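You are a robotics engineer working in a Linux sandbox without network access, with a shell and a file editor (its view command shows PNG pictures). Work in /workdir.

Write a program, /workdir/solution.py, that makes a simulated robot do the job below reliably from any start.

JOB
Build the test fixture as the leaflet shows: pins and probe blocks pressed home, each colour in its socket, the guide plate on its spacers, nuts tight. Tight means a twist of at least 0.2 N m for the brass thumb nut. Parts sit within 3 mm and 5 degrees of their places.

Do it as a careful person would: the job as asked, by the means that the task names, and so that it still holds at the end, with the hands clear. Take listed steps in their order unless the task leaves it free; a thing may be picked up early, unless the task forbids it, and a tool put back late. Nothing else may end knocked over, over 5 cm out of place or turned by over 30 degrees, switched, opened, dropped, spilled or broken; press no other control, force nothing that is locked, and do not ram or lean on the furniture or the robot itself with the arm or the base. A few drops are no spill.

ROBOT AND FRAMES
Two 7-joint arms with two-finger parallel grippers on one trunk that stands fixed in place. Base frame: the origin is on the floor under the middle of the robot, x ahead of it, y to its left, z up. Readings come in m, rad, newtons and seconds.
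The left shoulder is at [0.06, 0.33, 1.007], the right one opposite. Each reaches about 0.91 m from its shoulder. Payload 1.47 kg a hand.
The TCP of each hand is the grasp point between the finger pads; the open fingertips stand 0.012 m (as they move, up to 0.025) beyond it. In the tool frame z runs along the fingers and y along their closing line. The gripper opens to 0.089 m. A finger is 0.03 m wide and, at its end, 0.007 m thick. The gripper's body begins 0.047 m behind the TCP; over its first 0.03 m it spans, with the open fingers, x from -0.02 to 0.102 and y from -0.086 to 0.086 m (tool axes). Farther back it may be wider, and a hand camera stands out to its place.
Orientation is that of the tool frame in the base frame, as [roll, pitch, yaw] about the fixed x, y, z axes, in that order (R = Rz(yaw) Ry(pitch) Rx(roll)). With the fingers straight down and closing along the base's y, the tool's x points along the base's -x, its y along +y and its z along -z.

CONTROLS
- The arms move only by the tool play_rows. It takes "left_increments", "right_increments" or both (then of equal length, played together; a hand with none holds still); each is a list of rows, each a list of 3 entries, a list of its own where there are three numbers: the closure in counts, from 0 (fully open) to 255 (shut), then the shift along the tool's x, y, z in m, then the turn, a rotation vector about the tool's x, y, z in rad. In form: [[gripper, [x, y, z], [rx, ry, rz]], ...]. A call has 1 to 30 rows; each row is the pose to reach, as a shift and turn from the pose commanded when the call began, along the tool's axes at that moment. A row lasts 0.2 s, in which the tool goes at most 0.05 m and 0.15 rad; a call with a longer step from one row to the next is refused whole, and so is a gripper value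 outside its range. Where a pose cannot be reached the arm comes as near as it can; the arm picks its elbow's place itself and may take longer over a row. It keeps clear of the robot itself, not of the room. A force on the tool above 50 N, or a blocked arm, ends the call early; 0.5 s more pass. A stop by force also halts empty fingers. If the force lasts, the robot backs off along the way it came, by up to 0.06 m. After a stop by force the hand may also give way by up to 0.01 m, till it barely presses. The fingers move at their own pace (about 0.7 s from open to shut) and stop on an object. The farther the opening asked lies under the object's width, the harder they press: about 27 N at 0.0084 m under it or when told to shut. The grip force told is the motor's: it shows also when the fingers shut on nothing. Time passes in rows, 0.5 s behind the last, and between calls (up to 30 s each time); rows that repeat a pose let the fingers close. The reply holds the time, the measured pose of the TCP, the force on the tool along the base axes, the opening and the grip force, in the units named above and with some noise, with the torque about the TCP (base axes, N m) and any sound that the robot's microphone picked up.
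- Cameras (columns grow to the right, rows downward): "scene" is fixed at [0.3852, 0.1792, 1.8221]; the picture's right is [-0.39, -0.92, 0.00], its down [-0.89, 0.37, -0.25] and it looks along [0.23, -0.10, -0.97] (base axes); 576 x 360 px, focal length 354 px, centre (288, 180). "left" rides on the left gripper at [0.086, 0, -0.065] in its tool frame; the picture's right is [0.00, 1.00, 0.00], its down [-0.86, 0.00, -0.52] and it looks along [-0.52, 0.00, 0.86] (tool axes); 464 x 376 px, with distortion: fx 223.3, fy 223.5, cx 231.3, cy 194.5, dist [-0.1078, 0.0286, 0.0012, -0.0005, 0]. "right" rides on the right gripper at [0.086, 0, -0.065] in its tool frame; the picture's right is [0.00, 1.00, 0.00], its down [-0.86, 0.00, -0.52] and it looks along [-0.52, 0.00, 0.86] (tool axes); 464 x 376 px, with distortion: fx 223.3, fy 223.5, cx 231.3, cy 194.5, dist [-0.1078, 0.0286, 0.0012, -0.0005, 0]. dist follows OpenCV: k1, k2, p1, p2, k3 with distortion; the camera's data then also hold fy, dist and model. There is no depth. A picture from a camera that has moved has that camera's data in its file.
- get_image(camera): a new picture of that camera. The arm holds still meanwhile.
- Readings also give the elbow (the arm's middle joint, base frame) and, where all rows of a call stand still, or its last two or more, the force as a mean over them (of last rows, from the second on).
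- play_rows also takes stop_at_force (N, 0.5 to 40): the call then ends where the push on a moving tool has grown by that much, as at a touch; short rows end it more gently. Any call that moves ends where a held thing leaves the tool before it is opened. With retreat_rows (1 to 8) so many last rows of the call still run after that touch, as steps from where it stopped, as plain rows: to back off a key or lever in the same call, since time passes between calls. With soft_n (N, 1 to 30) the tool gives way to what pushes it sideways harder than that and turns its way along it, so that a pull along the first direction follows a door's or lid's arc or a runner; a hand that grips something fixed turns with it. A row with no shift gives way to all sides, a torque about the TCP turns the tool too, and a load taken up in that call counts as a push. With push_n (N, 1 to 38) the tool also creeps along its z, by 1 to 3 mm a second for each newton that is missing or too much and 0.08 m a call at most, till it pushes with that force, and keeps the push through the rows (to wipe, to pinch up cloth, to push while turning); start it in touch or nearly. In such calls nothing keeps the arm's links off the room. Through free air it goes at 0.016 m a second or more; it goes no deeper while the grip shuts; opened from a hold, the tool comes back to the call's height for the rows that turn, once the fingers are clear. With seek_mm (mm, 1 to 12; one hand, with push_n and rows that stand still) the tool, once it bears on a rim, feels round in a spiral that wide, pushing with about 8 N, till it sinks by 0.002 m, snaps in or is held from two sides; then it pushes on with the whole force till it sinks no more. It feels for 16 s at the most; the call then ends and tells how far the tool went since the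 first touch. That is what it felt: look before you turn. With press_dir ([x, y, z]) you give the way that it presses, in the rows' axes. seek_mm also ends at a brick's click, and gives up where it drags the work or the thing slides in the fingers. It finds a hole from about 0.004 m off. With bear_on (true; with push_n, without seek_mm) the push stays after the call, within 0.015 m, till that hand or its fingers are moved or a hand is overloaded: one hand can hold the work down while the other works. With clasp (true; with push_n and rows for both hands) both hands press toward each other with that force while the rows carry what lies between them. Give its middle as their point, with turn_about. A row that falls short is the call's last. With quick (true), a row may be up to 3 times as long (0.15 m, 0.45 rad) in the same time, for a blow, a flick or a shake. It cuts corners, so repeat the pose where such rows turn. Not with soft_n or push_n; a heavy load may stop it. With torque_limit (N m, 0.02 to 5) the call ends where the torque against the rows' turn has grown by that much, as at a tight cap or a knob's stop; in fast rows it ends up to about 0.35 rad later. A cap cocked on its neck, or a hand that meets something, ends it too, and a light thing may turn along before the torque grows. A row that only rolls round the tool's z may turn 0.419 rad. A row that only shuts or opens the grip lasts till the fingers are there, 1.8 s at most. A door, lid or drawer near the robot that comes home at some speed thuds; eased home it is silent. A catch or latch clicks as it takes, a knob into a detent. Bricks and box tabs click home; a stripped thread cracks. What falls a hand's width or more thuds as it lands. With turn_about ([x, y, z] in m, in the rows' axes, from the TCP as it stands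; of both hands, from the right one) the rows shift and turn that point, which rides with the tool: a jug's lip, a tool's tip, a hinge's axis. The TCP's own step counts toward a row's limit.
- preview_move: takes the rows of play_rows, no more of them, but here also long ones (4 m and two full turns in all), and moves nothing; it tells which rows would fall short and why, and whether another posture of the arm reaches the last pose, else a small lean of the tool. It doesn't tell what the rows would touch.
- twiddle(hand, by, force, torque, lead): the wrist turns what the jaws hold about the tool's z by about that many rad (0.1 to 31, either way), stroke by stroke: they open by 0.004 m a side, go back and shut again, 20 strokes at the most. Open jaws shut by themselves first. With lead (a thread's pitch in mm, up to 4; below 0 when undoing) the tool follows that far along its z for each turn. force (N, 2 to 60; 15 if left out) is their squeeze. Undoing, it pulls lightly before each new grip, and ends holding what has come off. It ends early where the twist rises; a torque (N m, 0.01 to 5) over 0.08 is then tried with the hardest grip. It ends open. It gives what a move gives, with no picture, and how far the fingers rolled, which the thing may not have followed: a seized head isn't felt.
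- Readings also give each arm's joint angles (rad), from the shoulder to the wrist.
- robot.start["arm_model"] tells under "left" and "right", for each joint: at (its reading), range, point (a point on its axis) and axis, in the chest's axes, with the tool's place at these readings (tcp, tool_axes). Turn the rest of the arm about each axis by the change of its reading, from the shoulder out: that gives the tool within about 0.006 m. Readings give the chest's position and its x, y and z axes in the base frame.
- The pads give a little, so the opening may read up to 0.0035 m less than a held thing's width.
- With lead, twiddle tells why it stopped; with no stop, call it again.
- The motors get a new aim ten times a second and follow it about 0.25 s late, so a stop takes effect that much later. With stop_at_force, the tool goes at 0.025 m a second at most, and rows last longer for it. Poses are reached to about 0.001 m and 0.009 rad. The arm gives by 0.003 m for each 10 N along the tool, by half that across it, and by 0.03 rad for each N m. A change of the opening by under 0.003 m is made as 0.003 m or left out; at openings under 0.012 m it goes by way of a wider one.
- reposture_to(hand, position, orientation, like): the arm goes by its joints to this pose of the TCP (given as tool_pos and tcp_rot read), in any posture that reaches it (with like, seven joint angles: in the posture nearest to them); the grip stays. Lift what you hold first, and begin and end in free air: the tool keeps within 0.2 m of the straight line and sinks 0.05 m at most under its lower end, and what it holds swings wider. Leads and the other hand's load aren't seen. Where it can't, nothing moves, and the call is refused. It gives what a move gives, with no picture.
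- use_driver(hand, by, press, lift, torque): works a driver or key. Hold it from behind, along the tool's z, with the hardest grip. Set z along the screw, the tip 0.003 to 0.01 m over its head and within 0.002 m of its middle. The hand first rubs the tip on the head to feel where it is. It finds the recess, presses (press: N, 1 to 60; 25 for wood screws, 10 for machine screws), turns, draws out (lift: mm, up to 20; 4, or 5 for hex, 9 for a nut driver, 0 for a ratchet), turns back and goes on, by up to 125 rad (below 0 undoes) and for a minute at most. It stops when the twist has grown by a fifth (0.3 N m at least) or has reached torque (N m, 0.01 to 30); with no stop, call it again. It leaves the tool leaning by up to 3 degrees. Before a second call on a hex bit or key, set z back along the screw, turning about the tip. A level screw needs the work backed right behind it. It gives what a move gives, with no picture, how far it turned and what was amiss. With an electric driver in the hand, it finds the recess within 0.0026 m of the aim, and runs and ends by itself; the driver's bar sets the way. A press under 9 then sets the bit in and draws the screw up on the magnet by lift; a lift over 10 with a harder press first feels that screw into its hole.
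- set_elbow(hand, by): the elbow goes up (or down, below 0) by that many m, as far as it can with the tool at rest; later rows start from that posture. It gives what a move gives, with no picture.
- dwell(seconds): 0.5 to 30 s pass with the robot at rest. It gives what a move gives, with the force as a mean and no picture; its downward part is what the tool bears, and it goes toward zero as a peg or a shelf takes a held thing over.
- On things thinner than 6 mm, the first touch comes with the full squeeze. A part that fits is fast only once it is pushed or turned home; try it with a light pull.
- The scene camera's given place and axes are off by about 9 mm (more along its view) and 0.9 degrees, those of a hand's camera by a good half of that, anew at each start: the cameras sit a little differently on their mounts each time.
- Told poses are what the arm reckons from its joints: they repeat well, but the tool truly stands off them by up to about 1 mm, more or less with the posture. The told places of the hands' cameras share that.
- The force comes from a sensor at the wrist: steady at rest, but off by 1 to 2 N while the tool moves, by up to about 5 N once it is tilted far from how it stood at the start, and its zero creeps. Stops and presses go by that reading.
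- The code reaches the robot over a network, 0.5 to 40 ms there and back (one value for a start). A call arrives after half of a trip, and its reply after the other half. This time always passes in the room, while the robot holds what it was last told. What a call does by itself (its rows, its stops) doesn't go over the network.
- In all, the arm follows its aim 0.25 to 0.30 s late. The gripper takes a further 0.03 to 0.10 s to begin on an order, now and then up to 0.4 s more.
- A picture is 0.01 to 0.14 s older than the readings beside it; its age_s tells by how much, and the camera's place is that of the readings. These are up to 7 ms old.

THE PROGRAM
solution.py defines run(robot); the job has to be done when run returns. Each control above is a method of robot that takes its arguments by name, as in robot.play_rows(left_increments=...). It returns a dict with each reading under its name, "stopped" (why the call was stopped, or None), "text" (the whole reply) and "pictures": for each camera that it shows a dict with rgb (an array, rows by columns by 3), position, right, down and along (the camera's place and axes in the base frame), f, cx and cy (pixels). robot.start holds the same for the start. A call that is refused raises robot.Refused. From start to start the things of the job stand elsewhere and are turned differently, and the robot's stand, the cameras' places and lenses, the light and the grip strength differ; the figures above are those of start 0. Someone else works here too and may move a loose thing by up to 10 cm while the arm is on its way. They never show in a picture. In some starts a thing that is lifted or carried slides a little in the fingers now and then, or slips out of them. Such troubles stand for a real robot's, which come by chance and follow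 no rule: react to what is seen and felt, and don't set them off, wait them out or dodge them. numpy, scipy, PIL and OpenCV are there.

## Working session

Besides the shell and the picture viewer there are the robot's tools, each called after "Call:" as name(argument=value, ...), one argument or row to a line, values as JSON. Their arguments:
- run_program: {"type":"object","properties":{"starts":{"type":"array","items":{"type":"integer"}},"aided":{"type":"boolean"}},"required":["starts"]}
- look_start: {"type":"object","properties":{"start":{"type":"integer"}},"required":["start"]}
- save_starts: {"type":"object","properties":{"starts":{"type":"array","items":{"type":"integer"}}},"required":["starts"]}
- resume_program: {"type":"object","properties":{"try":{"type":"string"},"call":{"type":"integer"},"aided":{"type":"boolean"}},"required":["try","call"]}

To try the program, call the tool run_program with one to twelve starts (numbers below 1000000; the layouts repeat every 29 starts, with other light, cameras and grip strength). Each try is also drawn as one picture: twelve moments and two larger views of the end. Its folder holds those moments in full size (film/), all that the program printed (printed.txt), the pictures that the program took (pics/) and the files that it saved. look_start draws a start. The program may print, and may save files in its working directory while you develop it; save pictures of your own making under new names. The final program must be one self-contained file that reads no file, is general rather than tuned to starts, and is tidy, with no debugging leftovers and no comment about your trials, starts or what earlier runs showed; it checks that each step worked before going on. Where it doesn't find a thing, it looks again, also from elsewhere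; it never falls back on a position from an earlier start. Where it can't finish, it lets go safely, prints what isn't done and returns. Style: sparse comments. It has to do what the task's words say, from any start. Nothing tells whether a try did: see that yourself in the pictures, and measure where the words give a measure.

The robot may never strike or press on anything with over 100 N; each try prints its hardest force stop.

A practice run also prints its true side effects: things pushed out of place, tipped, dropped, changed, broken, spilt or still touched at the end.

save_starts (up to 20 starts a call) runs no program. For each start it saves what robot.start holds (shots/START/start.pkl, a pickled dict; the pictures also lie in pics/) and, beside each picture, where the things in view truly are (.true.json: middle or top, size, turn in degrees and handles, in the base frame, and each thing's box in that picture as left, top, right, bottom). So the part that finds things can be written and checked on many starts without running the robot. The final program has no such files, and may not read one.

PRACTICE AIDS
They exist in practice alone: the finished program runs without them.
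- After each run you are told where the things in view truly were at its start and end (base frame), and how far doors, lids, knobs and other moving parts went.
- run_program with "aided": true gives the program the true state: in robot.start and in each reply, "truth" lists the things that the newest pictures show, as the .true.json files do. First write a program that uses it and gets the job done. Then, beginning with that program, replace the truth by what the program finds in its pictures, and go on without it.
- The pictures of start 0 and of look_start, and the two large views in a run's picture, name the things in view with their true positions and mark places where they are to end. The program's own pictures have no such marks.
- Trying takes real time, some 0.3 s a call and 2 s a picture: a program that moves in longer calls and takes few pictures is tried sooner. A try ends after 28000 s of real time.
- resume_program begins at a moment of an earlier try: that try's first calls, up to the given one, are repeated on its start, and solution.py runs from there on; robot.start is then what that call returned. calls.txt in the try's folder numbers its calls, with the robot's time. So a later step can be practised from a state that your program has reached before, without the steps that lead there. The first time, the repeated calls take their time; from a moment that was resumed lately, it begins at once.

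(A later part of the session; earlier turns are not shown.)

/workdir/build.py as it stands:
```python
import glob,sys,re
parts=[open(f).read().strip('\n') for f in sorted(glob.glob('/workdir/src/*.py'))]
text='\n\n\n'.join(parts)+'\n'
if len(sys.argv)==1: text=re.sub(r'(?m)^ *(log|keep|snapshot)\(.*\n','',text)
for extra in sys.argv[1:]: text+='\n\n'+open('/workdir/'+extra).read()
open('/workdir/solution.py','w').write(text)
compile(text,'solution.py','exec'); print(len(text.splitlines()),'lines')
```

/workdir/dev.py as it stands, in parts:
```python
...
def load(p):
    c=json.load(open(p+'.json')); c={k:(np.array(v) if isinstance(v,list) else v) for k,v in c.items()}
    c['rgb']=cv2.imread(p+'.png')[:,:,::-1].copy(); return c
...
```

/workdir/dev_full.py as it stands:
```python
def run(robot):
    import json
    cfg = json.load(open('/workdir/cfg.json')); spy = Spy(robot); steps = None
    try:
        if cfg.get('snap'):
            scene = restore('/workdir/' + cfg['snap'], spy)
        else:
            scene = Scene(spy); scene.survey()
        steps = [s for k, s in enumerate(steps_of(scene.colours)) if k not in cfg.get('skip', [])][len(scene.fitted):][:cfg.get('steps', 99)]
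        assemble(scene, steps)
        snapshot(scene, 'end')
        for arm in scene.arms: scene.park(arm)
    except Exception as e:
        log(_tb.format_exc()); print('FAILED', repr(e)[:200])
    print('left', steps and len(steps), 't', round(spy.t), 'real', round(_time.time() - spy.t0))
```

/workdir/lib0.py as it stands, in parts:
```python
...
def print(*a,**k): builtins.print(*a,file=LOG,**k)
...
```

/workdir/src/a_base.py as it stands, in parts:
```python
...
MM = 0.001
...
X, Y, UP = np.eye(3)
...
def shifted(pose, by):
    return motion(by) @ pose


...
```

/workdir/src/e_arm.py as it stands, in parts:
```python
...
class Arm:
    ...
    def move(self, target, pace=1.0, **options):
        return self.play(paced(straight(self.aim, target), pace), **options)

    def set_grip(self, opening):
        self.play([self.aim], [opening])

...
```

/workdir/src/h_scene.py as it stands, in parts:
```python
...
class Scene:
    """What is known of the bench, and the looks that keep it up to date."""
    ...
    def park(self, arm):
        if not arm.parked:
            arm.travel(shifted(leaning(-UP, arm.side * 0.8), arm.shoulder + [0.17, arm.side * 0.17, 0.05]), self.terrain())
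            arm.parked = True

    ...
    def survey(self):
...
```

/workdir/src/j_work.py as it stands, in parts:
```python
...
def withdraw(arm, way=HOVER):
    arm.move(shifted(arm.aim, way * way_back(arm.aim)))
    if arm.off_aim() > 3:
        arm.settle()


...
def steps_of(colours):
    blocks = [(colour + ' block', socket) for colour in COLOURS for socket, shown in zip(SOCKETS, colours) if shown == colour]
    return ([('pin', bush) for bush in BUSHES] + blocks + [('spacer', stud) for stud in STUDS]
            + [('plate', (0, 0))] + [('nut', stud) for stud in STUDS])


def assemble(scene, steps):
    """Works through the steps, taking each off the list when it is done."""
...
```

```bash
cd /workdir && cat src/j_work.py
```

```text
HOVER = 45 * MM
LEAD = 1.25 * MM
NUT_OPENING, NUT_HOME, NUT_TORQUE = 34 * MM, 46, 0.32


def approach(scene, plan):
    """Brings the open hand down around the part, and tells whether it got there."""
    arm, part, hold = plan.arm, plan.part, plan.skew @ plan.hold
    back = way_back(part.pose @ hold)
    scene.use(arm)
    if not arm.travel(shifted(part.pose @ hold, HOVER * back), scene.terrain(), plan.opening):
        return False
    seen = scene.confirm(part, arm.look())
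    if seen is None or apart(seen.place, part.place) > 4 * MM:
        return False
    part.pose = shifted(part.pose, (seen.place - part.place) * [1, 1, 0])
    tool = part.pose @ hold
    arm.move(shifted(tool, 32 * MM * back))
    if arm.move(tool, stop_at_force=5):
        arm.move(shifted(arm.pose, 0.7 * MM * back))
    log('   approach off', ((arm.pose - tool)[:3, 3] * 1e3).round(1))
    return (arm.pose - tool)[:3, 3] @ back < 2.5 * MM


def withdraw(arm, way=HOVER):
    arm.move(shifted(arm.aim, way * way_back(arm.aim)))
    if arm.off_aim() > 3:
        arm.settle()


def holding(plan):
    return abs(plan.arm.opening - plan.width) < 3.5 * MM


def take(scene, plan):
    """Grips the part and lifts it, or rakes it into the open; tells whether the hand now holds it."""
    arm, part = plan.arm, plan.part
    if approach(scene, plan):
        if plan.rake is not None:
            start = arm.pose
            arm.move(shifted(arm.aim, plan.rake), stop_at_force=6)
            part.pose = shifted(part.pose, 0.8 * (arm.pose - start)[:3, 3])
        else:
            arm.set_grip(plan.width - 9 * MM)
            if holding(plan):
                part.pose = part.pose @ plan.skew
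                slip = (inverse(part.pose @ plan.hold) @ arm.pose)[:3, 3] * [1, 0, 1]
                plan.hold = plan.hold @ motion(slip)
                arm.load = carry(inverse(plan.hold), part.form.hull)
                scene.loose.remove(part)
                withdraw(arm, 25 * MM)
                return True
            arm.set_grip(plan.opening)
    withdraw(arm)
    return False


def hold_seen(plan, view):
    """The hold as the hand's camera shows it, given the height at which the part was gripped."""
    part, inside = plan.part, copy(view)
    inside.carrier = part.pose @ plan.hold
    seen = fit(part.shape, part.pose, [inside], (8, 5, 3, 2, 1), spread_of(1.5, 0.15, 1.5 if part.form.square else 3, 2))
    share = agreement(part.shape, seen, [inside])[0]
    keep('hand', view, Part(part.name, view.carrier @ inverse(plan.hold)), [])
    log('   in hand', ((view.carrier @ inverse(inside.carrier) @ (seen - part.pose))[:3, 3] * 1e3).round(1), (twist(seen @ inverse(part.pose)) / DEG).round(1), round(share, 2))
    return inverse(seen) @ inside.carrier if share > 0.8 * part.form.enough else plan.hold


def bear_down(arm, tool, steps, depth):
    """Takes steps of a push (N) and a sway along x and y (mm) around the tool pose, till a snap or this height over it."""
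    idle, snaps, across = arm.force, arm.snaps, np.cross(tool[:3, 1], UP)
    for push, x, y in steps:
        force = arm.force - idle
        step = (tool - arm.pose)[:3, 3] + (x * across + y * tool[:3, 1] + 0.3 * force) * MM
        step[2] = np.clip(0.7 * (force[2] - push), -5, 3) * MM
        if arm.play([shifted(arm.aim, step)] * 2) or arm.snaps > snaps or arm.pose[2, 3] < tool[2, 3] + depth:
            break


def lower(plan, pose):
    """Lets the held part down into its berth at this pose, and tells whether it got there."""
    arm, berth, tool, snaps = plan.arm, plan.berth, pose @ plan.hold, plan.arm.snaps

    def above():
        return arm.pose[2, 3] - tool[2, 3]
    arm.move(shifted(tool, (berth.sink + 5 * MM) * UP))
    arm.settle()
    arm.move(shifted(tool, -4 * MM * UP), stop_at_force=4)
    log('   lowered', round(above() * 1e3, 1), ((arm.pose - tool)[:2, 3] * 1e3).round(1))
    if berth.force and above() > 1.5 * MM and holding(plan):
        if plan.form is PIN:
            spiral = heading(np.arange(14) * 1.2) * np.linspace(0, 2.6, 14)[:, None]
            bear_down(arm, tool, [(berth.force, x, y) for x, y, _ in spiral], 1.2 * MM)
            arm.play([shifted(arm.pose, (tool - arm.pose)[:3, 3] * [0.5, 0.5, 0])])
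        else:
            arm.play([arm.aim] * 3, push_n=berth.force, press_dir=(-arm.pose[2, :3]).tolist(), seek_mm=3)
        log('   pressed', round(above() * 1e3, 1), ((arm.pose - tool)[:2, 3] * 1e3).round(1))
    plan.part.fast = arm.snaps > snaps
    if plan.form is PIN and berth.force and holding(plan):
        plan.hold = hold_seen(plan, arm.look())
        off = inverse(pose) @ arm.pose @ inverse(plan.hold)
        log('   pin off', (off[:3, 3] * 1e3).round(1), round(angle(off[:3, 2], UP) / DEG))
        return np.linalg.norm(off[:2, 3]) < 3.5 * MM and off[2, 2] > np.cos(13 * DEG) and above() < 2.5 * MM
    return plan.part.fast or above() < (5.5 if berth.force > 10 else 2.5) * MM and holding(plan)


def let_go(scene, plan, pose):
    arm, part = plan.arm, plan.part
    arm.set_grip(plan.width + 8 * MM)
    arm.load = arm.load[:0]
    part.pose = pose
    scene.loose.append(part)
    withdraw(arm)
    seen = scene.confirm(part, arm.look())
    part.fresh = seen is not None and (plan.berth.home or not plan.berth.force)
    if seen:
        part.pose = shifted(pose, (seen.place - part.place) * [1, 1, 0])


def deliver(scene, plan):
    """Carries the held part to its berth, or to another if need be; tells whether it got there."""
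    arm, part, failures = plan.arm, plan.part, []
    for _ in range(7):
        arrived = arm.travel(shifted(plan.target @ plan.hold, (plan.berth.sink + 12 * MM) * UP), plan.terrain)
        if not holding(plan):
            break
        view, before = arm.look(), scene.fixture
        hold, plan.hold = plan.hold, hold_seen(plan, view)
        arm.load = carry(inverse(plan.hold), part.form.hull)
        seen = scene.follow_fixture(arm, view, [(part.shape, arm.pose @ inverse(plan.hold))])
        if arrived and scene.fixture is before and distance(arm.aim, view.carrier) < 0.5 > distance(hold, plan.hold):
            pose = seen @ inverse(before) @ plan.target
            if lower(plan, pose):
                let_go(scene, plan, pose)
                return True
            if not holding(plan):
                break
            failures.append(plan.target)
            withdraw(arm, plan.berth.sink + 12 * MM)
        revised = Plan(scene, part, plan.seat)
        revised.consider({arm: np.zeros(1)}, plan.hold[None], plan.width, [plan.opening], failures)
        plan = revised if revised.arm else plan
        log('   revised', round(revised.cost, 1), plan.target[:3, 3])
    put_back(scene, plan)
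    return False


def put_back(scene, plan):
    """Returns the held part to where it lay, or looks for it where it has fallen."""
    arm = plan.arm
    if holding(plan):
        plan.berth = Berth(plan.part.pose[None])
        arm.travel(shifted(plan.part.pose @ plan.hold, 20 * MM * UP), scene.terrain())
    if holding(plan):
        lower(plan, plan.part.pose)
        let_go(scene, plan, arm.pose @ inverse(plan.hold))
    else:
        arm.load, arm.aim = arm.load[:0], arm.pose
        withdraw(arm)
        scene.search_around((arm.pose @ inverse(plan.hold))[:3, 3])


def press_home(scene, part, seat):
    """Presses on the part's shoulder till it snaps in, swaying it because it only goes in when straight."""
    gap, height = np.array(SHOULDERS[part.form]) * MM
    pitches = np.arange(-15, 16, 5)
    holds = hold_at(gap, pitches, 0 * pitches, -7 * np.abs(np.tan(pitches * DEG)))
    tools = (shifted(scene.at(*seat, 0), height * UP) @ part.form.turns[:, None] @ holds).reshape(-1, 4, 4)
    terrain, opening = scene.terrain([part]), gap + (14 if part.form is PIN else 0) * MM
    costs = crowding(terrain, tools, opening) + 25 * angle(tools[:, :3, 2], -UP) ** 2
    costs = {arm: costs + arm.strain(tools) + arm.parked + 0.03 * distance(arm.aim, tools) for arm in scene.arms}
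    arm = min(costs, key=lambda arm: costs[arm].min())
    tool, snaps = tools[costs[arm].argmin()], arm.snaps
    scene.use(arm)
    if not arm.travel(shifted(tool, 35 * MM * UP), scene.terrain(), opening):
        return False
    before = scene.fixture
    tool = scene.follow_fixture(arm, arm.look(), []) @ inverse(before) @ tool
    if scene.fixture is not before:
        return False
    arm.move(shifted(tool, 25 * MM * UP))
    if not arm.move(shifted(tool, 8 * MM * UP), stop_at_force=4) and arm.settle():
        arm.set_grip(0 if part.form is PIN else gap)
        sway = 0, 0, 1.5, 3, 0, -1.5, -3, 0
        bear_down(arm, tool, [*product([19], (0, 0, 0) + sway, [0]), *product([30], sway, [0])], -6 * MM)
        log('   shoulder', round((arm.pose - tool)[2, 3] * 1e3, 1), arm.snaps - snaps)
        part.fast = arm.snaps > snaps or abs(arm.pose[2, 3] - tool[2, 3]) < 2 * MM and arm.force[2] > 20
        arm.play([shifted(arm.pose, MM * UP)] * 2, [arm.grip, opening])
    withdraw(arm, 40 * MM)
    return part.fast


def stance(scene, nut):
    """The arm and hold that run the nut down soonest, the turns between which they work, and the turn of a row."""
    turns, terrain, width, options = np.arange(0, 720, 5), scene.terrain([nut]), 2 * NUT.half[1], []
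    for pitch in (0, 6, -6, 12, -12, 18, -18, 24, -24):
        hold = hold_at(width, pitch, 0, 5 - 15 * abs(np.sin(pitch * DEG)))
        tools = motion(np.r_[nut.place[:2], scene.fixture[2, 3] + NUT_HOME * MM]) @ about(UP, -turns) @ hold
        free = np.tile(crowding(terrain, tools[:72], NUT_OPENING) < HOPELESS, 2)
        for arm in scene.arms:
            ends = np.flatnonzero(np.r_[True, ~free | (arm.strain(tools) > 0.8), True])
            longest = np.diff(ends).argmax()
            first, last = ends[longest] * 5 * DEG, min(ends[longest + 1] - 2, ends[longest] + 62) * 5 * DEG
            step = 0.14 if pitch else 0.4
            if last > first + 0.3:
                options.append((4 / (last - first) + 0.4 / step + 0.2 * arm.parked + 0.03 * abs(pitch), arm, hold, first, last, step))
    if not options:
        raise Unfinished('a nut is out of reach')
    return min(options, key=lambda option: option[0])[1:]


def tighten(scene, nut, stud):
    """Turns the nut in strokes till it resists, then to its torque; tells whether it is tight."""
    arm, hold, first, last, step = stance(scene, nut)
    log('>> stance', arm.name, np.round([angle(hold[:3, 2], -UP) / DEG, first, last], 2))
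    centre, turn, total = nut.place.copy(), first, 0.0

    def tool(turn, start=None):
        return motion(centre - (0 if start is None else LEAD * (turn - start) / (2 * np.pi)) * UP, -turn * UP) @ hold

    def between(start, end):
        return np.linspace(start, end, int(abs(end - start) / step) + 2)[1:]
    scene.use(arm)
    arm.travel(shifted(tool(first), HOVER * UP), scene.terrain(), NUT_OPENING)
    centre[:2] = (scene.follow_fixture(arm, arm.look(), []) @ motion(np.r_[stud, 0] * MM))[:2, 3]
    arm.travel(shifted(tool(first), 25 * MM * UP), scene.terrain())
    tight = False
    if not arm.move(tool(first), stop_at_force=6) or arm.pose[2, 3] < tool(first)[2, 3] + 3 * MM:
        while total < 22 * np.pi and not tight:
            rows = [arm.aim, *paced(straight(arm.aim, tool(turn))), *map(tool, between(turn, first)), tool(first), tool(first)]
            arm.play(rows, [NUT_OPENING] * (len(rows) - 1) + [0])
            if abs(arm.opening - 2 * NUT.half[1]) > 4 * MM:
                break
            resisted = arm.play([tool(each, first) for each in between(first, last)], torque_limit=0.13)
            middle = (first + last) / 2
            turn = middle - twist(arm.pose @ inverse(tool(middle)))[2]
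            total += max(turn - first, 0.5)
            centre[2] = max(centre[2] - LEAD * (turn - first) / (2 * np.pi), scene.fixture[2, 3] + NUT_HOME * MM)
            if resisted or total > 15 * np.pi:
                tight = 'rose to the torque' in (arm.twiddle(by=0.6, lead=LEAD / MM, torque=NUT_TORQUE) or '')
        arm.set_grip(NUT_OPENING)
    withdraw(arm)
    nut.pose = motion(centre)
    log('   turns', round(total / 6.283, 2), tight)
    return tight


def seated(scene, part, seat):
    off = inverse(scene.at(*seat, SEATS[part.form][0])) @ part.pose
    upright = abs(off[2, 2]) if part.form.reversible else off[2, 2]
    return np.linalg.norm(off[:2, 3]) < 3.5 * MM and abs(off[2, 3]) < 10 * MM and upright > np.cos(12 * DEG)


def carry_out(scene, plan):
    for part in scene.loose:
        part.fresh = False
    log('>> plan', plan.part.name, ((plan.part.place - scene.fixture[:3, 3]) * 1e3).round(), describe(plan))
    return plan.arm is not None and take(scene, plan) and deliver(scene, plan)


def set_aside(scene, lead):
    """Carries a part to an open spot on the tray."""
    for failures in range(3):
        scene.examine(lead)
        lead = min(scene.loose, key=lambda part: apart(part.place, lead.place) + (not part.fresh), default=lead)
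        if not lead.fresh or carry_out(scene, Plan(scene, lead, None, failures).choose()):
            return


def clear_ahead(scene, steps):
    """Sets aside the parts that would be hard to get at once the fixture has grown."""
    def near(part):
        x, y, _ = carry(inverse(scene.fixture), part.place)[0] / MM
        return x > -100 and abs(y) < 175 and part.form is not PLATE
    for lead in filter(near, list(scene.loose)):
        if lead in scene.loose and lead.name == 'unknown':
            scene.examine(lead)
    for part in filter(near, list(scene.loose)):
        turn = max((k for k, (name, _) in enumerate(steps) if name == part.name), default=0)
        if part in scene.loose and turn > 1:
            future = copy(scene)
            future.fitted = [Part(name, scene.at(*seat, SEATS[FORMS[name]][0])) for name, seat in steps[:turn]]
            takings = Plan(future, part, steps[turn][1]).pickings()[0]
            ease = min(np.min(taking, initial=HOPELESS) for taking in takings.values())
            log('   ahead', part.name, ((part.place - scene.fixture[:3, 3]) * 1e3).round(), round(ease, 1))
            if ease > 4:
                set_aside(scene, part)


def fit_part(scene, name, seat):
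    """Brings a part of this name into the seat, move by move, makes it fast and returns it."""
    failures = cleared = 0
    for _ in range(18):
        part = scene.find(name, scene.at(*seat, 0)[:3, 3])
        if seated(scene, part, seat):
            fasten = {PIN: press_home, BLOCK: press_home, NUT: tighten}.get(part.form)
            if part.fast or fasten is None or fasten(scene, part, seat):
                scene.loose.remove(part)
                scene.fitted.append(part)
                return part
            part.fresh, failures = False, failures + 1
            if part.form is NUT and failures > 4:
                break
            if part.form is NUT or failures % 3:
                continue
        plan = Plan(scene, part, seat, failures).choose()
        others = [other for other in scene.loose if other is not part and other.form is not PLATE]
        other = min(others, key=lambda other: apart(other.place, part.place), default=part)
        if plan.cost > 24 and cleared < 3 and 0 < apart(other.place, part.place) < 65 * MM:
            set_aside(scene, other)
            cleared += 1
        elif not carry_out(scene, plan):
            failures += 1
    raise Unfinished(f'a {name} could not be fitted')


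def steps_of(colours):
    blocks = [(colour + ' block', socket) for colour in COLOURS for socket, shown in zip(SOCKETS, colours) if shown == colour]
    return ([('pin', bush) for bush in BUSHES] + blocks + [('spacer', stud) for stud in STUDS]
            + [('plate', (0, 0))] + [('nut', stud) for stud in STUDS])


def assemble(scene, steps):
    """Works through the steps, taking each off the list when it is done."""
    clear_ahead(scene, steps)
    while steps:
        snapshot(scene, len(scene.fitted))
        fit_part(scene, *steps[0])
        steps.pop(0)
    snapshot(scene, len(scene.fitted))
    for nut, stud in zip(scene.fitted[-4:], STUDS):
        if not any(tighten(scene, nut, stud) for _ in range(2)):
            raise Unfinished('a nut did not stay tight')
```

```bash
cd /workdir && cat > src/k_run.py <<'EOF'
def stand_down(scene):
    """Puts down whatever a hand still holds and takes both hands clear."""
    for arm in sorted(scene.arms, key=lambda arm: arm.parked):
        with suppress(scene.robot.Refused):
            arm.aim = arm.pose
            if len(arm.load):
                arm.move(shifted(arm.aim, -0.2 * UP), stop_at_force=4)
                arm.set_grip(arm.opening + 8 * MM)
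                arm.load = arm.load[:0]
                withdraw(arm)
            scene.park(arm)


def run(robot):
    scene, steps = Scene(robot), None
    try:
        scene.survey()
        steps = steps_of(scene.colours)
        assemble(scene, steps)
        print('The fixture is built.')
    except Exception as trouble:
        left = 'all parts' if steps is None else ', '.join(name for name, _ in steps) or 'the last check of the nuts'
        print(f'Stopped: {trouble}. Not done: {left}.')
    stand_down(scene)
EOF
echo '{}' > cfg.json
python3 build.py dev_tail.py dev_full.py; cat lg.sh; cat q1.py; nproc; free -m
```

```text
1852 lines
#!/bin/bash
# usage: lg.sh run from to  -> compact log
sed -n "/^== $2 /,/^== ${3:-zzz} /p" runs/$1/log.txt | grep -v "spot \|pic \|set_\|truth " | sed 's/ q=\[[^]]*\]//; s/stopped in row [0-9]* ([a-z]* hand): //; s/; the commanded.*one//; s/the force on the tool changed.*/FORCE/; s/press_dir=\[[^]]*\] //' | cut -c1-${W:-150} | if [ -z "$V" ]; then grep -v "^  #"; else cat; fi
from dv import *
import sys,copy
STUCK=[]
def mkscene(n,seed=0):
    if os.path.exists(f'data/snap{n}.pkl'):
        sc=restore(f'data/snap{n}.pkl',None); known=[(p.name,p.pose,p.share) for p in sc.loose]; K=sc.fixture
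    else:
        sc=Scene(FakeRobot()); K=true_kit(n); sc.fixture=sc.tray=K
        sc.leaflet=sc.at(215,-80,-7)@motion(0,-LEAFLET_LEAN*Y); known=pickle.load(open(f'data/s{n}.pkl','rb')) if os.path.exists(f'data/s{n}.pkl') else []
    sc.colours=[dict(b='blue',r='red',y='yellow')[c] for c in 'brbybrryy']
    T=json.load(open(f'shots/{n}/pics/000_scene.true.json'))['things']; rnd=np.random.default_rng(seed)
    sc.loose=[Part('plate',sc.at(55,256.3,-34))]; G=sc.terrain()
    for t in T:
        w=t['name'].split(); name=w[0]+' block' if w[-1]=='block' else w[-1]
        if name not in FORMS or name=='plate': continue
        c=np.array(t['centre']); f=FORMS[name]
        k=[p for nm,p,_ in known if nm==name and np.linalg.norm(p[:3,3]-c)<.012]
        if k: sc.loose.append(Part(name,k[0])); continue
        best=None
        for yaw in ([t['yaw']+180] if f is BLOCK and t['tilt']==90 else [])+list(rnd.uniform(0,360,30)):
            p=motion(c,Rotation.from_euler('ZY',[yaw,t['tilt']],degrees=True).as_rotvec())
            p=p@motion(-(f.head-f.foot)/2*UP); g=abs(G.gap(p,f.skin,0))
            if best is None or g<best[0]-.0007: best=g,p
        sc.loose.append(Part(name,G.rested(best[1],f.skin))); sc.loose[-1].guess=1
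    nuts=sorted([(s,p) for nm,p,s in known if nm=='nut' and s>.5 and min(apart(p[:3,3],q.place) for q in sc.loose)>.018],key=lambda k:-k[0])
    sc.loose+=[Part('nut',p) for s,p in nuts[:4]]
    return sc
def go(n):
    sc=mkscene(n); out=[]; tt=0; moves=0; worst=0
    steps=[('pin',b) for b in BUSHES]+[(c+' block',s) for c in COLOURS for s,k in zip(SOCKETS,sc.colours) if k==c]+[('spacer',s) for s in STUDS]+[('plate',(0,0))]+[('nut',s) for s in STUDS]
    def aside(scene,part):
        txt=f'   aside {part.name} {((part.place-sc.fixture[:3,3])*1e3).round()[:2]}'
        for k in range(3):
            P=Plan(scene,part,None).choose(); txt+=' '+describe(P,V)
            if P.arm is None: break
            if P.rake is None: part.pose=P.target; break
            part.pose=P.terrain.rested(shifted(part.pose,P.rake-5*MM*unit(P.rake)),part.form.skin)
        out.append(txt)
    import dv; dv.set_aside=aside; clear_ahead(sc,steps)
    for name,seat in steps:
        if not any(p.name==name for p in sc.loose): continue
        part=min([p for p in sc.loose if p.name==name],key=lambda p:apart(p.place,sc.at(*seat,0)[:3,3])); txt=''; odd=False
        where=((part.place-sc.fixture[:3,3])*1e3).round()[:2].astype(int).tolist()
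        for k in range(6):
            t0=time.time(); P=Plan(sc,part,seat); ok=P.choose().arm; tt+=time.time()-t0
            if not ok: txt+=f' STUCK'; odd=True; break
            for a in sc.arms: a.parked=a is not P.arm
            txt+=' '+describe(P,V); moves+=1
            if P.rake is not None: part.pose=P.terrain.rested(shifted(part.pose,P.rake-5*MM*unit(P.rake)),part.form.skin); txt+=str((P.rake[:2]*1e3).round()); odd=True; continue
            berth=P.berth; part.pose=P.target; odd|=P.cost>17 or berth.home and P.cost>7 or k>2
            if berth.home: break
        else: odd=True
        part.pose=sc.at(*seat,SEATS[part.form][0]-7.5*(name=='nut'))
        sc.loose.remove(part); sc.fitted.append(part)
        if odd or V: out.append('   '+'?'*hasattr(part,'guess')+f'{name} {where}->{seat}:{txt}')
    return '\n'.join([f'{n} {sc.fixture[:2,3]} moves {moves} cpu {tt:.0f} mem {__import__("resource").getrusage(0).ru_maxrss>>10}']+out)
V='v' in sys.argv
if __name__=='__main__':
    for n in sys.argv[1:]:
        if n!='v': print(go(int(n)),flush=True)
2
               total        used        free      shared  buff/cache   available
Mem:            3984         326        3608          13         270        3658
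Swap:              0           0           0
```

Call:
run_program(
  starts=[0,15,21,18,17,23],
  aided=true,
)

```text
start 0: the program ran to its end; ended at 630 s after 447 calls; force stops 0; side effects: none; picture: runs/032_start0/film.png
truly, at the start (base frame, m): green guide plate middle [0.75, 0.286, 0.784], turned -90.0 degrees; white spacer middle [0.655, 0.219, 0.774], turned -85.0 degrees; white spacer middle [0.629, 0.18, 0.774], turned -101.0 degrees; white spacer middle [0.499, 0.257, 0.766], turned 84.0 degrees; white spacer middle [0.627, 0.421, 0.766], turned -10.0 degrees; blue probe block middle [0.504, -0.057, 0.761], turned 130.0 degrees; red probe block middle [0.819, 0.095, 0.767], turned 129.0 degrees; blue probe block middle [0.634, -0.229, 0.767], turned -102.0 degrees; yellow probe block middle [0.808, -0.292, 0.767], turned 15.0 degrees; blue probe block middle [0.546, -0.251, 0.767], turned -20.0 degrees; red probe block middle [0.75, -0.327, 0.767], turned -80.0 degrees; red probe block middle [0.57, -0.354, 0.762], turned -75.0 degrees; yellow probe block middle [0.541, 0.019, 0.767], turned -54.0 degrees; yellow probe block middle [0.696, -0.116, 0.767], turned -29.0 degrees; tooling pin middle [0.686, -0.144, 0.765], turned 68.0 degrees; tooling pin middle [0.621, -0.189, 0.765], turned 13.0 degrees
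truly, at the end (base frame, m): green guide plate middle [0.75, 0.286, 0.784], turned -90.0 degrees; white spacer middle [0.566, 0.355, 0.774], turned -87.0 degrees; white spacer middle [0.564, 0.295, 0.774], turned -101.0 degrees; white spacer middle [0.499, 0.257, 0.766], turned 84.0 degrees; white spacer middle [0.627, 0.421, 0.766], turned -10.0 degrees; blue probe block middle [0.504, -0.057, 0.761], turned 129.0 degrees; red probe block middle [0.566, 0.211, 0.767], turned 91.0 degrees; blue probe block middle [0.634, -0.229, 0.767], turned -102.0 degrees; yellow probe block middle [0.808, -0.292, 0.767], turned 15.0 degrees; blue probe block middle [0.546, -0.251, 0.767], turned -20.0 degrees; red probe block middle [0.75, -0.327, 0.767], turned -80.0 degrees; red probe block middle [0.57, -0.354, 0.762], turned -78.0 degrees; yellow probe block middle [0.541, 0.019, 0.767], turned -54.0 degrees; yellow probe block middle [0.542, -0.123, 0.767], turned -29.0 degrees; tooling pin middle [0.707, 0.165, 0.765], turned 31.0 degrees; tooling pin middle [0.675, -0.073, 0.811], turned 3.0 degrees
FAILED ValueError('zero-size array to reduction operation minimum which has no identity')
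left 20 t 630 real 1229

start 15: the program ran to its end; ended at 2233 s after 1265 calls; force stops 0; side effects: none; picture: runs/032_start15/film.png
truly, at the start (base frame, m): green guide plate middle [0.75, 0.286, 0.784], turned -90.0 degrees; white spacer middle [0.52, 0.267, 0.774], turned 89.0 degrees; white spacer middle [0.55, 0.055, 0.774], turned 156.0 degrees; white spacer middle [0.544, 0.092, 0.774], turned -153.0 degrees; white spacer middle [0.553, -0.022, 0.774], turned 11.0 degrees; blue probe block middle [0.683, -0.127, 0.767], turned 22.0 degrees; red probe block middle [0.647, -0.199, 0.767], turned 41.0 degrees; blue probe block middle [0.704, -0.277, 0.767], turned 84.0 degrees; yellow probe block middle [0.803, 0.124, 0.767], turned 143.0 degrees; blue probe block middle [0.757, -0.358, 0.76], turned -72.0 degrees; red probe block middle [0.825, -0.064, 0.767], turned 48.0 degrees; red probe block middle [0.701, -0.336, 0.767], turned -40.0 degrees; yellow probe block middle [0.562, -0.145, 0.767], turned -167.0 degrees; yellow probe block middle [0.594, -0.325, 0.767], turned -19.0 degrees; tooling pin middle [0.567, -0.257, 0.765], turned 130.0 degrees; tooling pin middle [0.496, 0.009, 0.757], turned 92.0 degrees
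truly, at the end (base frame, m): green guide plate middle [0.695, 0.03, 0.85], turned -90.0 degrees; white spacer middle [0.752, 0.122, 0.82], turned 120.0 degrees; white spacer middle [0.638, 0.122, 0.82], turned 147.0 degrees; blue probe block middle [0.734, 0.072, 0.825], turned 90.0 degrees; red probe block middle [0.694, -0.012, 0.825], turned -90.0 degrees; yellow probe block middle [0.694, 0.072, 0.825], turned 91.0 degrees; blue probe block middle [0.694, 0.03, 0.825], turned -90.0 degrees; red probe block middle [0.734, 0.03, 0.825], turned 90.0 degrees; yellow probe block middle [0.654, 0.03, 0.825], turned -90.0 degrees; yellow probe block middle [0.654, -0.012, 0.824], turned 179.0 degrees; tooling pin middle [0.674, -0.04, 0.828], turned -84.0 degrees; tooling pin middle [0.715, 0.1, 0.828], turned 150.0 degrees; brass thumb nut middle [0.638, 0.122, 0.85], turned 17.0 degrees; brass thumb nut middle [0.752, 0.122, 0.85], turned 126.0 degrees; brass thumb nut middle [0.637, -0.062, 0.85], turned -150.0 degrees; brass thumb nut middle [0.751, -0.062, 0.85], turned 52.0 degrees
left [] t 2233 real 4882

start 21: the program ran to its end; ended at 1980 s after 1259 calls; force stops 0; side effects: none; picture: runs/032_start21/film.png
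truly, at the start (base frame, m): green guide plate middle [0.7, 0.286, 0.784], turned -90.0 degrees; white spacer middle [0.516, 0.39, 0.774], turned -180.0 degrees; white spacer middle [0.501, 0.012, 0.774], turned 77.0 degrees; white spacer middle [0.497, 0.099, 0.774], turned -139.0 degrees; white spacer middle [0.544, 0.328, 0.774], turned 129.0 degrees; blue probe block middle [0.664, -0.328, 0.767], turned 169.0 degrees; red probe block middle [0.495, -0.038, 0.767], turned 175.0 degrees; blue probe block middle [0.495, -0.285, 0.767], turned -93.0 degrees; yellow probe block middle [0.679, -0.117, 0.767], turned 168.0 degrees; blue probe block middle [0.749, -0.08, 0.767], turned 35.0 degrees; red probe block middle [0.778, -0.286, 0.767], turned 7.0 degrees; red probe block middle [0.55, -0.282, 0.767], turned -180.0 degrees; yellow probe block middle [0.717, -0.301, 0.767], turned -88.0 degrees; yellow probe block middle [0.481, -0.202, 0.767], turned 118.0 degrees; tooling pin middle [0.579, -0.213, 0.765], turned 106.0 degrees; tooling pin middle [0.446, -0.116, 0.757], turned 62.0 degrees
truly, at the end (base frame, m): green guide plate middle [0.644, 0.03, 0.85], turned -90.0 degrees; white spacer middle [0.702, 0.122, 0.82], turned 179.0 degrees; white spacer middle [0.589, 0.122, 0.82], turned -139.0 degrees; white spacer middle [0.588, -0.062, 0.82], turned 143.0 degrees; blue probe block middle [0.685, -0.012, 0.825], turned -90.0 degrees; red probe block middle [0.685, 0.03, 0.824], turned -90.0 degrees; blue probe block middle [0.645, 0.03, 0.824], turned -90.0 degrees; yellow probe block middle [0.645, 0.072, 0.824], turned -91.0 degrees; blue probe block middle [0.685, 0.072, 0.824], turned 0.0 degrees; red probe block middle [0.605, 0.072, 0.825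], turned 0.0 degrees; red probe block middle [0.645, -0.012, 0.825], turned -89.0 degrees; yellow probe block middle [0.605, 0.03, 0.824], turned -91.0 degrees; yellow probe block middle [0.605, -0.012, 0.825], turned 1.0 degrees; tooling pin middle [0.665, 0.1, 0.828], turned 97.0 degrees; tooling pin middle [0.625, -0.04, 0.828], turned -86.0 degrees; brass thumb nut middle [0.588, -0.062, 0.85], turned -144.0 degrees
left [] t 1980 real 4114

start 18: the program ran to its end; ended at 1631 s after 973 calls; force stops 0; side effects: none; picture: runs/032_start18/film.png
truly, at the start (base frame, m): green guide plate middle [0.7, 0.236, 0.784], turned -90.0 degrees; white spacer middle [0.449, 0.102, 0.766], turned 172.0 degrees; white spacer middle [0.49, 0.102, 0.774], turned 91.0 degrees; white spacer middle [0.478, 0.012, 0.774], turned 99.0 degrees; white spacer middle [0.476, -0.082, 0.774], turned 134.0 degrees; blue probe block middle [0.474, -0.129, 0.767], turned -125.0 degrees; red probe block middle [0.789, -0.282, 0.767], turned 5.0 degrees; blue probe block middle [0.446, -0.239, 0.759], turned 97.0 degrees; yellow probe block middle [0.694, -0.174, 0.767], turned 14.0 degrees; blue probe block middle [0.517, -0.294, 0.767], turned -88.0 degrees; red probe block middle [0.538, -0.091, 0.767], turned 0.0 degrees; red probe block middle [0.801, -0.135, 0.77], turned -8.0 degrees; yellow probe block middle [0.657, -0.16, 0.767], turned 81.0 degrees; yellow probe block middle [0.593, -0.257, 0.767], turned -80.0 degrees; tooling pin middle [0.474, -0.03, 0.765], turned -21.0 degrees; tooling pin middle [0.448, -0.309, 0.757], turned 124.0 degrees
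truly, at the end (base frame, m): green guide plate middle [0.645, -0.021, 0.85], turned -90.0 degrees; white spacer middle [0.587, -0.111, 0.82], turned 176.0 degrees; white spacer middle [0.588, 0.072, 0.82], turned 90.0 degrees; white spacer middle [0.702, 0.072, 0.82], turned 60.0 degrees; blue probe block middle [0.685, -0.062, 0.824], turned 1.0 degrees; red probe block middle [0.605, 0.022, 0.825], turned -89.0 degrees; blue probe block middle [0.685, 0.022, 0.824], turned -178.0 degrees; yellow probe block middle [0.604, -0.02, 0.825], turned -89.0 degrees; blue probe block middle [0.645, -0.02, 0.825], turned -90.0 degrees; red probe block middle [0.684, -0.02, 0.825], turned -90.0 degrees; red probe block middle [0.645, -0.062, 0.825], turned 90.0 degrees; yellow probe block middle [0.645, 0.022, 0.825], turned 0.0 degrees; yellow probe block middle [0.605, -0.062, 0.824], turned 0.0 degrees; tooling pin middle [0.665, 0.05, 0.828], turned 81.0 degrees; tooling pin middle [0.625, -0.09, 0.828], turned -126.0 degrees; brass thumb nut middle [0.588, 0.072, 0.85], turned -6.0 degrees
left [] t 1631 real 3784

start 17: the program ran to its end; ended at 2438 s after 1576 calls; force stops 0; side effects: none; picture: runs/032_start17/film.png
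truly, at the start (base frame, m): green guide plate middle [0.6, 0.286, 0.784], turned -90.0 degrees; white spacer middle [0.369, 0.312, 0.774], turned -41.0 degrees; white spacer middle [0.433, 0.048, 0.774], turned -102.0 degrees; white spacer middle [0.544, 0.416, 0.766], turned -42.0 degrees; white spacer middle [0.345, 0.365, 0.759], turned -124.0 degrees; blue probe block middle [0.657, -0.073, 0.767], turned -57.0 degrees; red probe block middle [0.647, 0.123, 0.767], turned 37.0 degrees; blue probe block middle [0.616, -0.237, 0.767], turned 105.0 degrees; yellow probe block middle [0.548, -0.156, 0.767], turned -129.0 degrees; blue probe block middle [0.373, -0.069, 0.767], turned 44.0 degrees; red probe block middle [0.433, -0.141, 0.767], turned 102.0 degrees; red probe block middle [0.561, -0.319, 0.767], turned 149.0 degrees; yellow probe block middle [0.424, -0.273, 0.767], turned 2.0 degrees; yellow probe block middle [0.474, -0.323, 0.767], turned 62.0 degrees; tooling pin middle [0.348, -0.01, 0.758], turned 169.0 degrees; tooling pin middle [0.699, -0.251, 0.76], turned 3.0 degrees
truly, at the end (base frame, m): green guide plate middle [0.6, 0.286, 0.784], turned -90.0 degrees; white spacer middle [0.489, 0.123, 0.82], turned -41.0 degrees; white spacer middle [0.595, -0.064, 0.82], turned -118.0 degrees; white spacer middle [0.481, -0.06, 0.82], turned -48.0 degrees; white spacer middle [0.527, 0.12, 0.82], turned -106.0 degrees; red probe block middle [0.581, 0.028, 0.825], turned -92.0 degrees; blue probe block middle [0.58, -0.014, 0.824], turned -92.0 degrees; yellow probe block middle [0.543, 0.071, 0.825], turned -2.0 degrees; blue probe block middle [0.541, 0.029, 0.824], turned -91.0 degrees; red probe block middle [0.54, -0.013, 0.824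], turned -1.0 degrees; red probe block middle [0.503, 0.073, 0.825], turned -94.0 degrees; yellow probe block middle [0.501, 0.031, 0.824], turned 88.0 degrees; yellow probe block middle [0.5, -0.011, 0.825], turned -1.0 degrees; tooling pin middle [0.519, -0.04, 0.828], turned 87.0 degrees; tooling pin middle [0.564, 0.098, 0.828], turned 98.0 degrees; brass thumb nut middle [0.373, 0.116, 0.766], turned -55.0 degrees
FAILED Unfinished('a spacer could not be fitted')
left 7 t 2438 real 5501

start 23: the program ran to its end; ended at 3035 s after 2068 calls; force stops 0; side effects: none; picture: runs/032_start23/film.png
truly, at the start (base frame, m): green guide plate middle [0.7, 0.236, 0.784], turned -90.0 degrees; white spacer middle [0.652, 0.371, 0.766], turned -33.0 degrees; white spacer middle [0.465, 0.366, 0.766], turned -20.0 degrees; white spacer middle [0.478, 0.267, 0.774], turned 180.0 degrees; white spacer middle [0.475, 0.145, 0.774], turned 20.0 degrees; blue probe block middle [0.706, -0.322, 0.767], turned -133.0 degrees; red probe block middle [0.448, -0.025, 0.759], turned -157.0 degrees; blue probe block middle [0.541, -0.171, 0.767], turned -131.0 degrees; yellow probe block middle [0.487, -0.173, 0.767], turned -166.0 degrees; blue probe block middle [0.799, -0.326, 0.762], turned 0.0 degrees; red probe block middle [0.473, -0.266, 0.767], turned -105.0 degrees; red probe block middle [0.755, -0.118, 0.767], turned 129.0 degrees; yellow probe block middle [0.513, -0.054, 0.767], turned -8.0 degrees; yellow probe block middle [0.54, -0.401, 0.761], turned -154.0 degrees; tooling pin middle [0.77, -0.03, 0.765], turned 136.0 degrees; tooling pin middle [0.782, -0.365, 0.765], turned 112.0 degrees
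truly, at the end (base frame, m): green guide plate middle [0.645, -0.019, 0.85], turned -90.0 degrees; white spacer middle [0.589, -0.112, 0.82], turned -5.0 degrees; white spacer middle [0.588, 0.072, 0.82], turned -179.0 degrees; blue probe block middle [0.685, -0.062, 0.825], turned -1.0 degrees; yellow probe block middle [0.605, -0.02, 0.825], turned -89.0 degrees; red probe block middle [0.605, 0.022, 0.825], turned -91.0 degrees; yellow probe block middle [0.645, 0.022, 0.824], turned -1.0 degrees; yellow probe block middle [0.605, -0.062, 0.824], turned -1.0 degrees; brass thumb nut middle [0.588, 0.072, 0.85], turned 131.0 degrees; brass thumb nut middle [0.497, 0.107, 0.77], turned -36.0 degrees; brass thumb nut middle [0.588, -0.112, 0.85], turned -106.0 degrees; brass thumb nut middle [0.702, -0.112, 0.85], turned 15.0 degrees; fixture kitting board middle [0.625, -0.02, 0.76], turned -90.0 degrees; fixture base middle [0.641, -0.02, 0.807], turned -90.0 degrees; fixture leaflet middle [0.933, 0.083, 0.883], turned -92.0 degrees
FAILED Unfinished('a nut could not be fitted')
left 1 t 3035 real 6472
```

```bash
cd /workdir; cat runs/032_start0/log.txt | grep -v "spot \|pic \|set_\|truth \|^  #" | cut -c1-220 | tail -90
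```

```text
   confirm pin [ 0.8 -0.4  0.3] [-1.   0.1 -0. ] 0.39
   approach off [-0.5 -0.1 -0.1]
   in hand [-0.2 -0.1  0.2] [-3.5  0.6 -0.4] 0.51
   fixture [-0.1 -0.1  0.2] [ 0.    0.   -0.06] 0.58 3089
   lowered 1.3 [-0.   0.4]
   in hand [ 0.1  0.1 -0.3] [-1.4  0.5 -0.9] 0.52
   pin off [-0.5  0.2  1.1] 2
   confirm pin [ 2.5  2.5 -0.2] [-3.  -3.4 -0. ] 0.01
   seen [('pin', [4.0, 126.0, -37.0], 0.31)]
>> plan pin [  4. 126. -37.] lRAKE34.8[a-38 x-6 d-17t]
   confirm pin [ 0.1 -0.7 -0.1] [-5.5 -3.2 -4.6] 0.14
   seen [('pin', [-6.0, 135.0, -39.0], 0.35)]
   seen [('spacer', [-40.0, 189.0, -30.0], 0.63), ('spacer', [-66.0, 150.0, -30.0], 0.64)]
>> plan spacer [-66. 150. -30.] lR0.8[a-5 x0 d9]
   confirm spacer [ 0.6 -0.5  0.2] [-0.5  0.4 -0. ] 0.48
   approach off [-0.4 -0.2 -0.3]
   in hand [-0.3  0.6  0. ] [ 0.  -0.6 -0. ] 0.65
   fixture [0. 0. 0.] [ 0.   -0.   -0.01] 0.0 0
   lowered -0.3 [-0.3 -0.1]
   confirm spacer [-0.4 -0.8  0.6] [ 1.3  0.1 -0. ] 0.63
   seen [('pin', [-6.0, 135.0, -39.0], 0.26)]
   seen [('spacer', [-40.0, 189.0, -30.0], 0.79)]
>> plan spacer [-40. 189. -30.] lR1.0[a-5 x0 d9]
   confirm spacer [-1.2  0.5  0.1] [ 1.4  1.2 -0. ] 0.56
   approach off [-0.4 -0.3 -0.3]
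   in hand [-0.4  0.5  0. ] [ 1.3  1.3 -0. ] 0.51
   fixture [0. 0. 0.] [ 0.   -0.   -0.01] 0.0 0
   lowered -0.4 [0.  0.1]
   confirm spacer [ 2.1 -0.5  0.4] [ 0.3 -0.4 -0. ] 0.45
   seen [('pin', [-6.0, 135.0, -40.0], 0.38)]
>> plan pin [ -6. 135. -40.] lRAKE35.1[a91 x27 d-5t]
   confirm pin [-0.1  0.   0. ] [-1.1 -0.7 -1.4] 0.5
   approach off [-0.5 -0.3 -0.6]
   seen [('pin', [1.0, 136.0, -39.0], 0.3)]
>> plan pin [  1. 136. -39.] lRAKE34.5[a83 x27 d-5t]
   confirm pin [0.5 0.8 0.2] [ 1.2  1.  -0.5] 0.38
   approach off [-0.3  0.4  0.1]
   seen [('pin', [3.0, 136.0, -39.0], 0.26)]
>> plan pin [  3. 136. -39.] lRAKE24.2[a76 x26 d-2t]
   confirm pin [2.4 2.  0.2] [-0.5 -1.  -5.3] 0.29
   approach off [0.2 0.2 0.8]
   seen []
   seen [('blue block', [-62.0, -263.0, -37.0], 0.53), ('pin', [-74.0, -212.0, -40.0], 0.33)]
>> plan pin [ -74. -212.  -40.] rR10.3[a80 x8 d3t]
   confirm pin [-2.7 -0.5  0.5] [-0.8 -0.2  0. ] 0.48
   approach off [ 0.3  0.3 -0.3]
   in hand [-0.1  1.2  0. ] [-0.2 -0.1  0.9] 0.44
   fixture [-1.2 -0.2 -0.2] [ 0.   -0.    0.33] 0.73 562
   lowered -0.6 [0.8 0.4]
   confirm pin [ 0.7 -1.4  0.7] [-1.5  0.2 -2. ] 0.6
>> plan pin [ -90. -176.  -39.] rS6.2[a90 x-12 d2]
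   confirm pin [0.2 0.1 0.5] [-1.   0.1 -1.3] 0.54
   approach off [-0.4  0.1 -0.4]
   in hand [0.2 0.  0. ] [-1.5  0.2 -0.7] 0.63
   fixture [-0.3  0.6 -0. ] [ 0.   -0.    0.09] 0.7 2108
   lowered 2.0 [-0.5  0.4]
   pressed 1.1 [-0.4  0.3]
   in hand [-0.   0.  -0.1] [ 0.2 -0.  -0.1] 0.65
   pin off [0.4 0.5 1.2] 0
   confirm pin [-0.2  2.1 -0.1] [ 0.7 -0.5 -0. ] 0.47
   seen [('pin', [-20.0, -69.0, 25.0], 0.37)]
>> plan pin [-20. -69.  25.] rG0.3[a20 x4 d7]
   confirm pin [ 2.4 -3.  -0.2] [ 2.3  3.3 -0. ] -0.0
   seen []
   seen []
   seen []
   seen [('spacer', [92.0, -501.0, -42.0], 0.45)]
   seen [('pin', [103.0, -480.0, -39.0], 0.23), ('pin', [124.0, -571.0, -39.0], 0.23)]
Traceback (most recent call last):
  File "solution.py", line 1847, in run
    assemble(scene, steps)
    ~~~~~~~~^^^^^^^^^^^^^^
  File "solution.py", line 1746, in assemble
    fit_part(scene, *steps[0])
    ~~~~~~~~^^^^^^^^^^^^^^^^^^
  File "solution.py", line 1724, in fit_part
    plan = Plan(scene, part, seat, failures).choose()
  File "solution.py", line 1415, in choose
    self.consider_rakes()
    ~~~~~~~~~~~~~~~~~~~^^
  File "solution.py", line 1382, in consider_rakes
    gains = np.minimum(self.onward(ends) + 40 * length, 20 + 80 * (afar - afar.min())) + 1500 * (gaps[0] - gaps.min(0) - MM).clip(0)
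                       ~~~~~~~~~~~^^^^^^
  File "solution.py", line 1315, in onward
    costs.append((taking[used] + putting.min(1)[:, None]).min(0))
                 ~~~~~~~~~~~~~~~~~~~~~~~~~~~~~~~~~~~~~~~~~~~~^^^
ValueError: zero-size array to reduction operation minimum which has no identity
```

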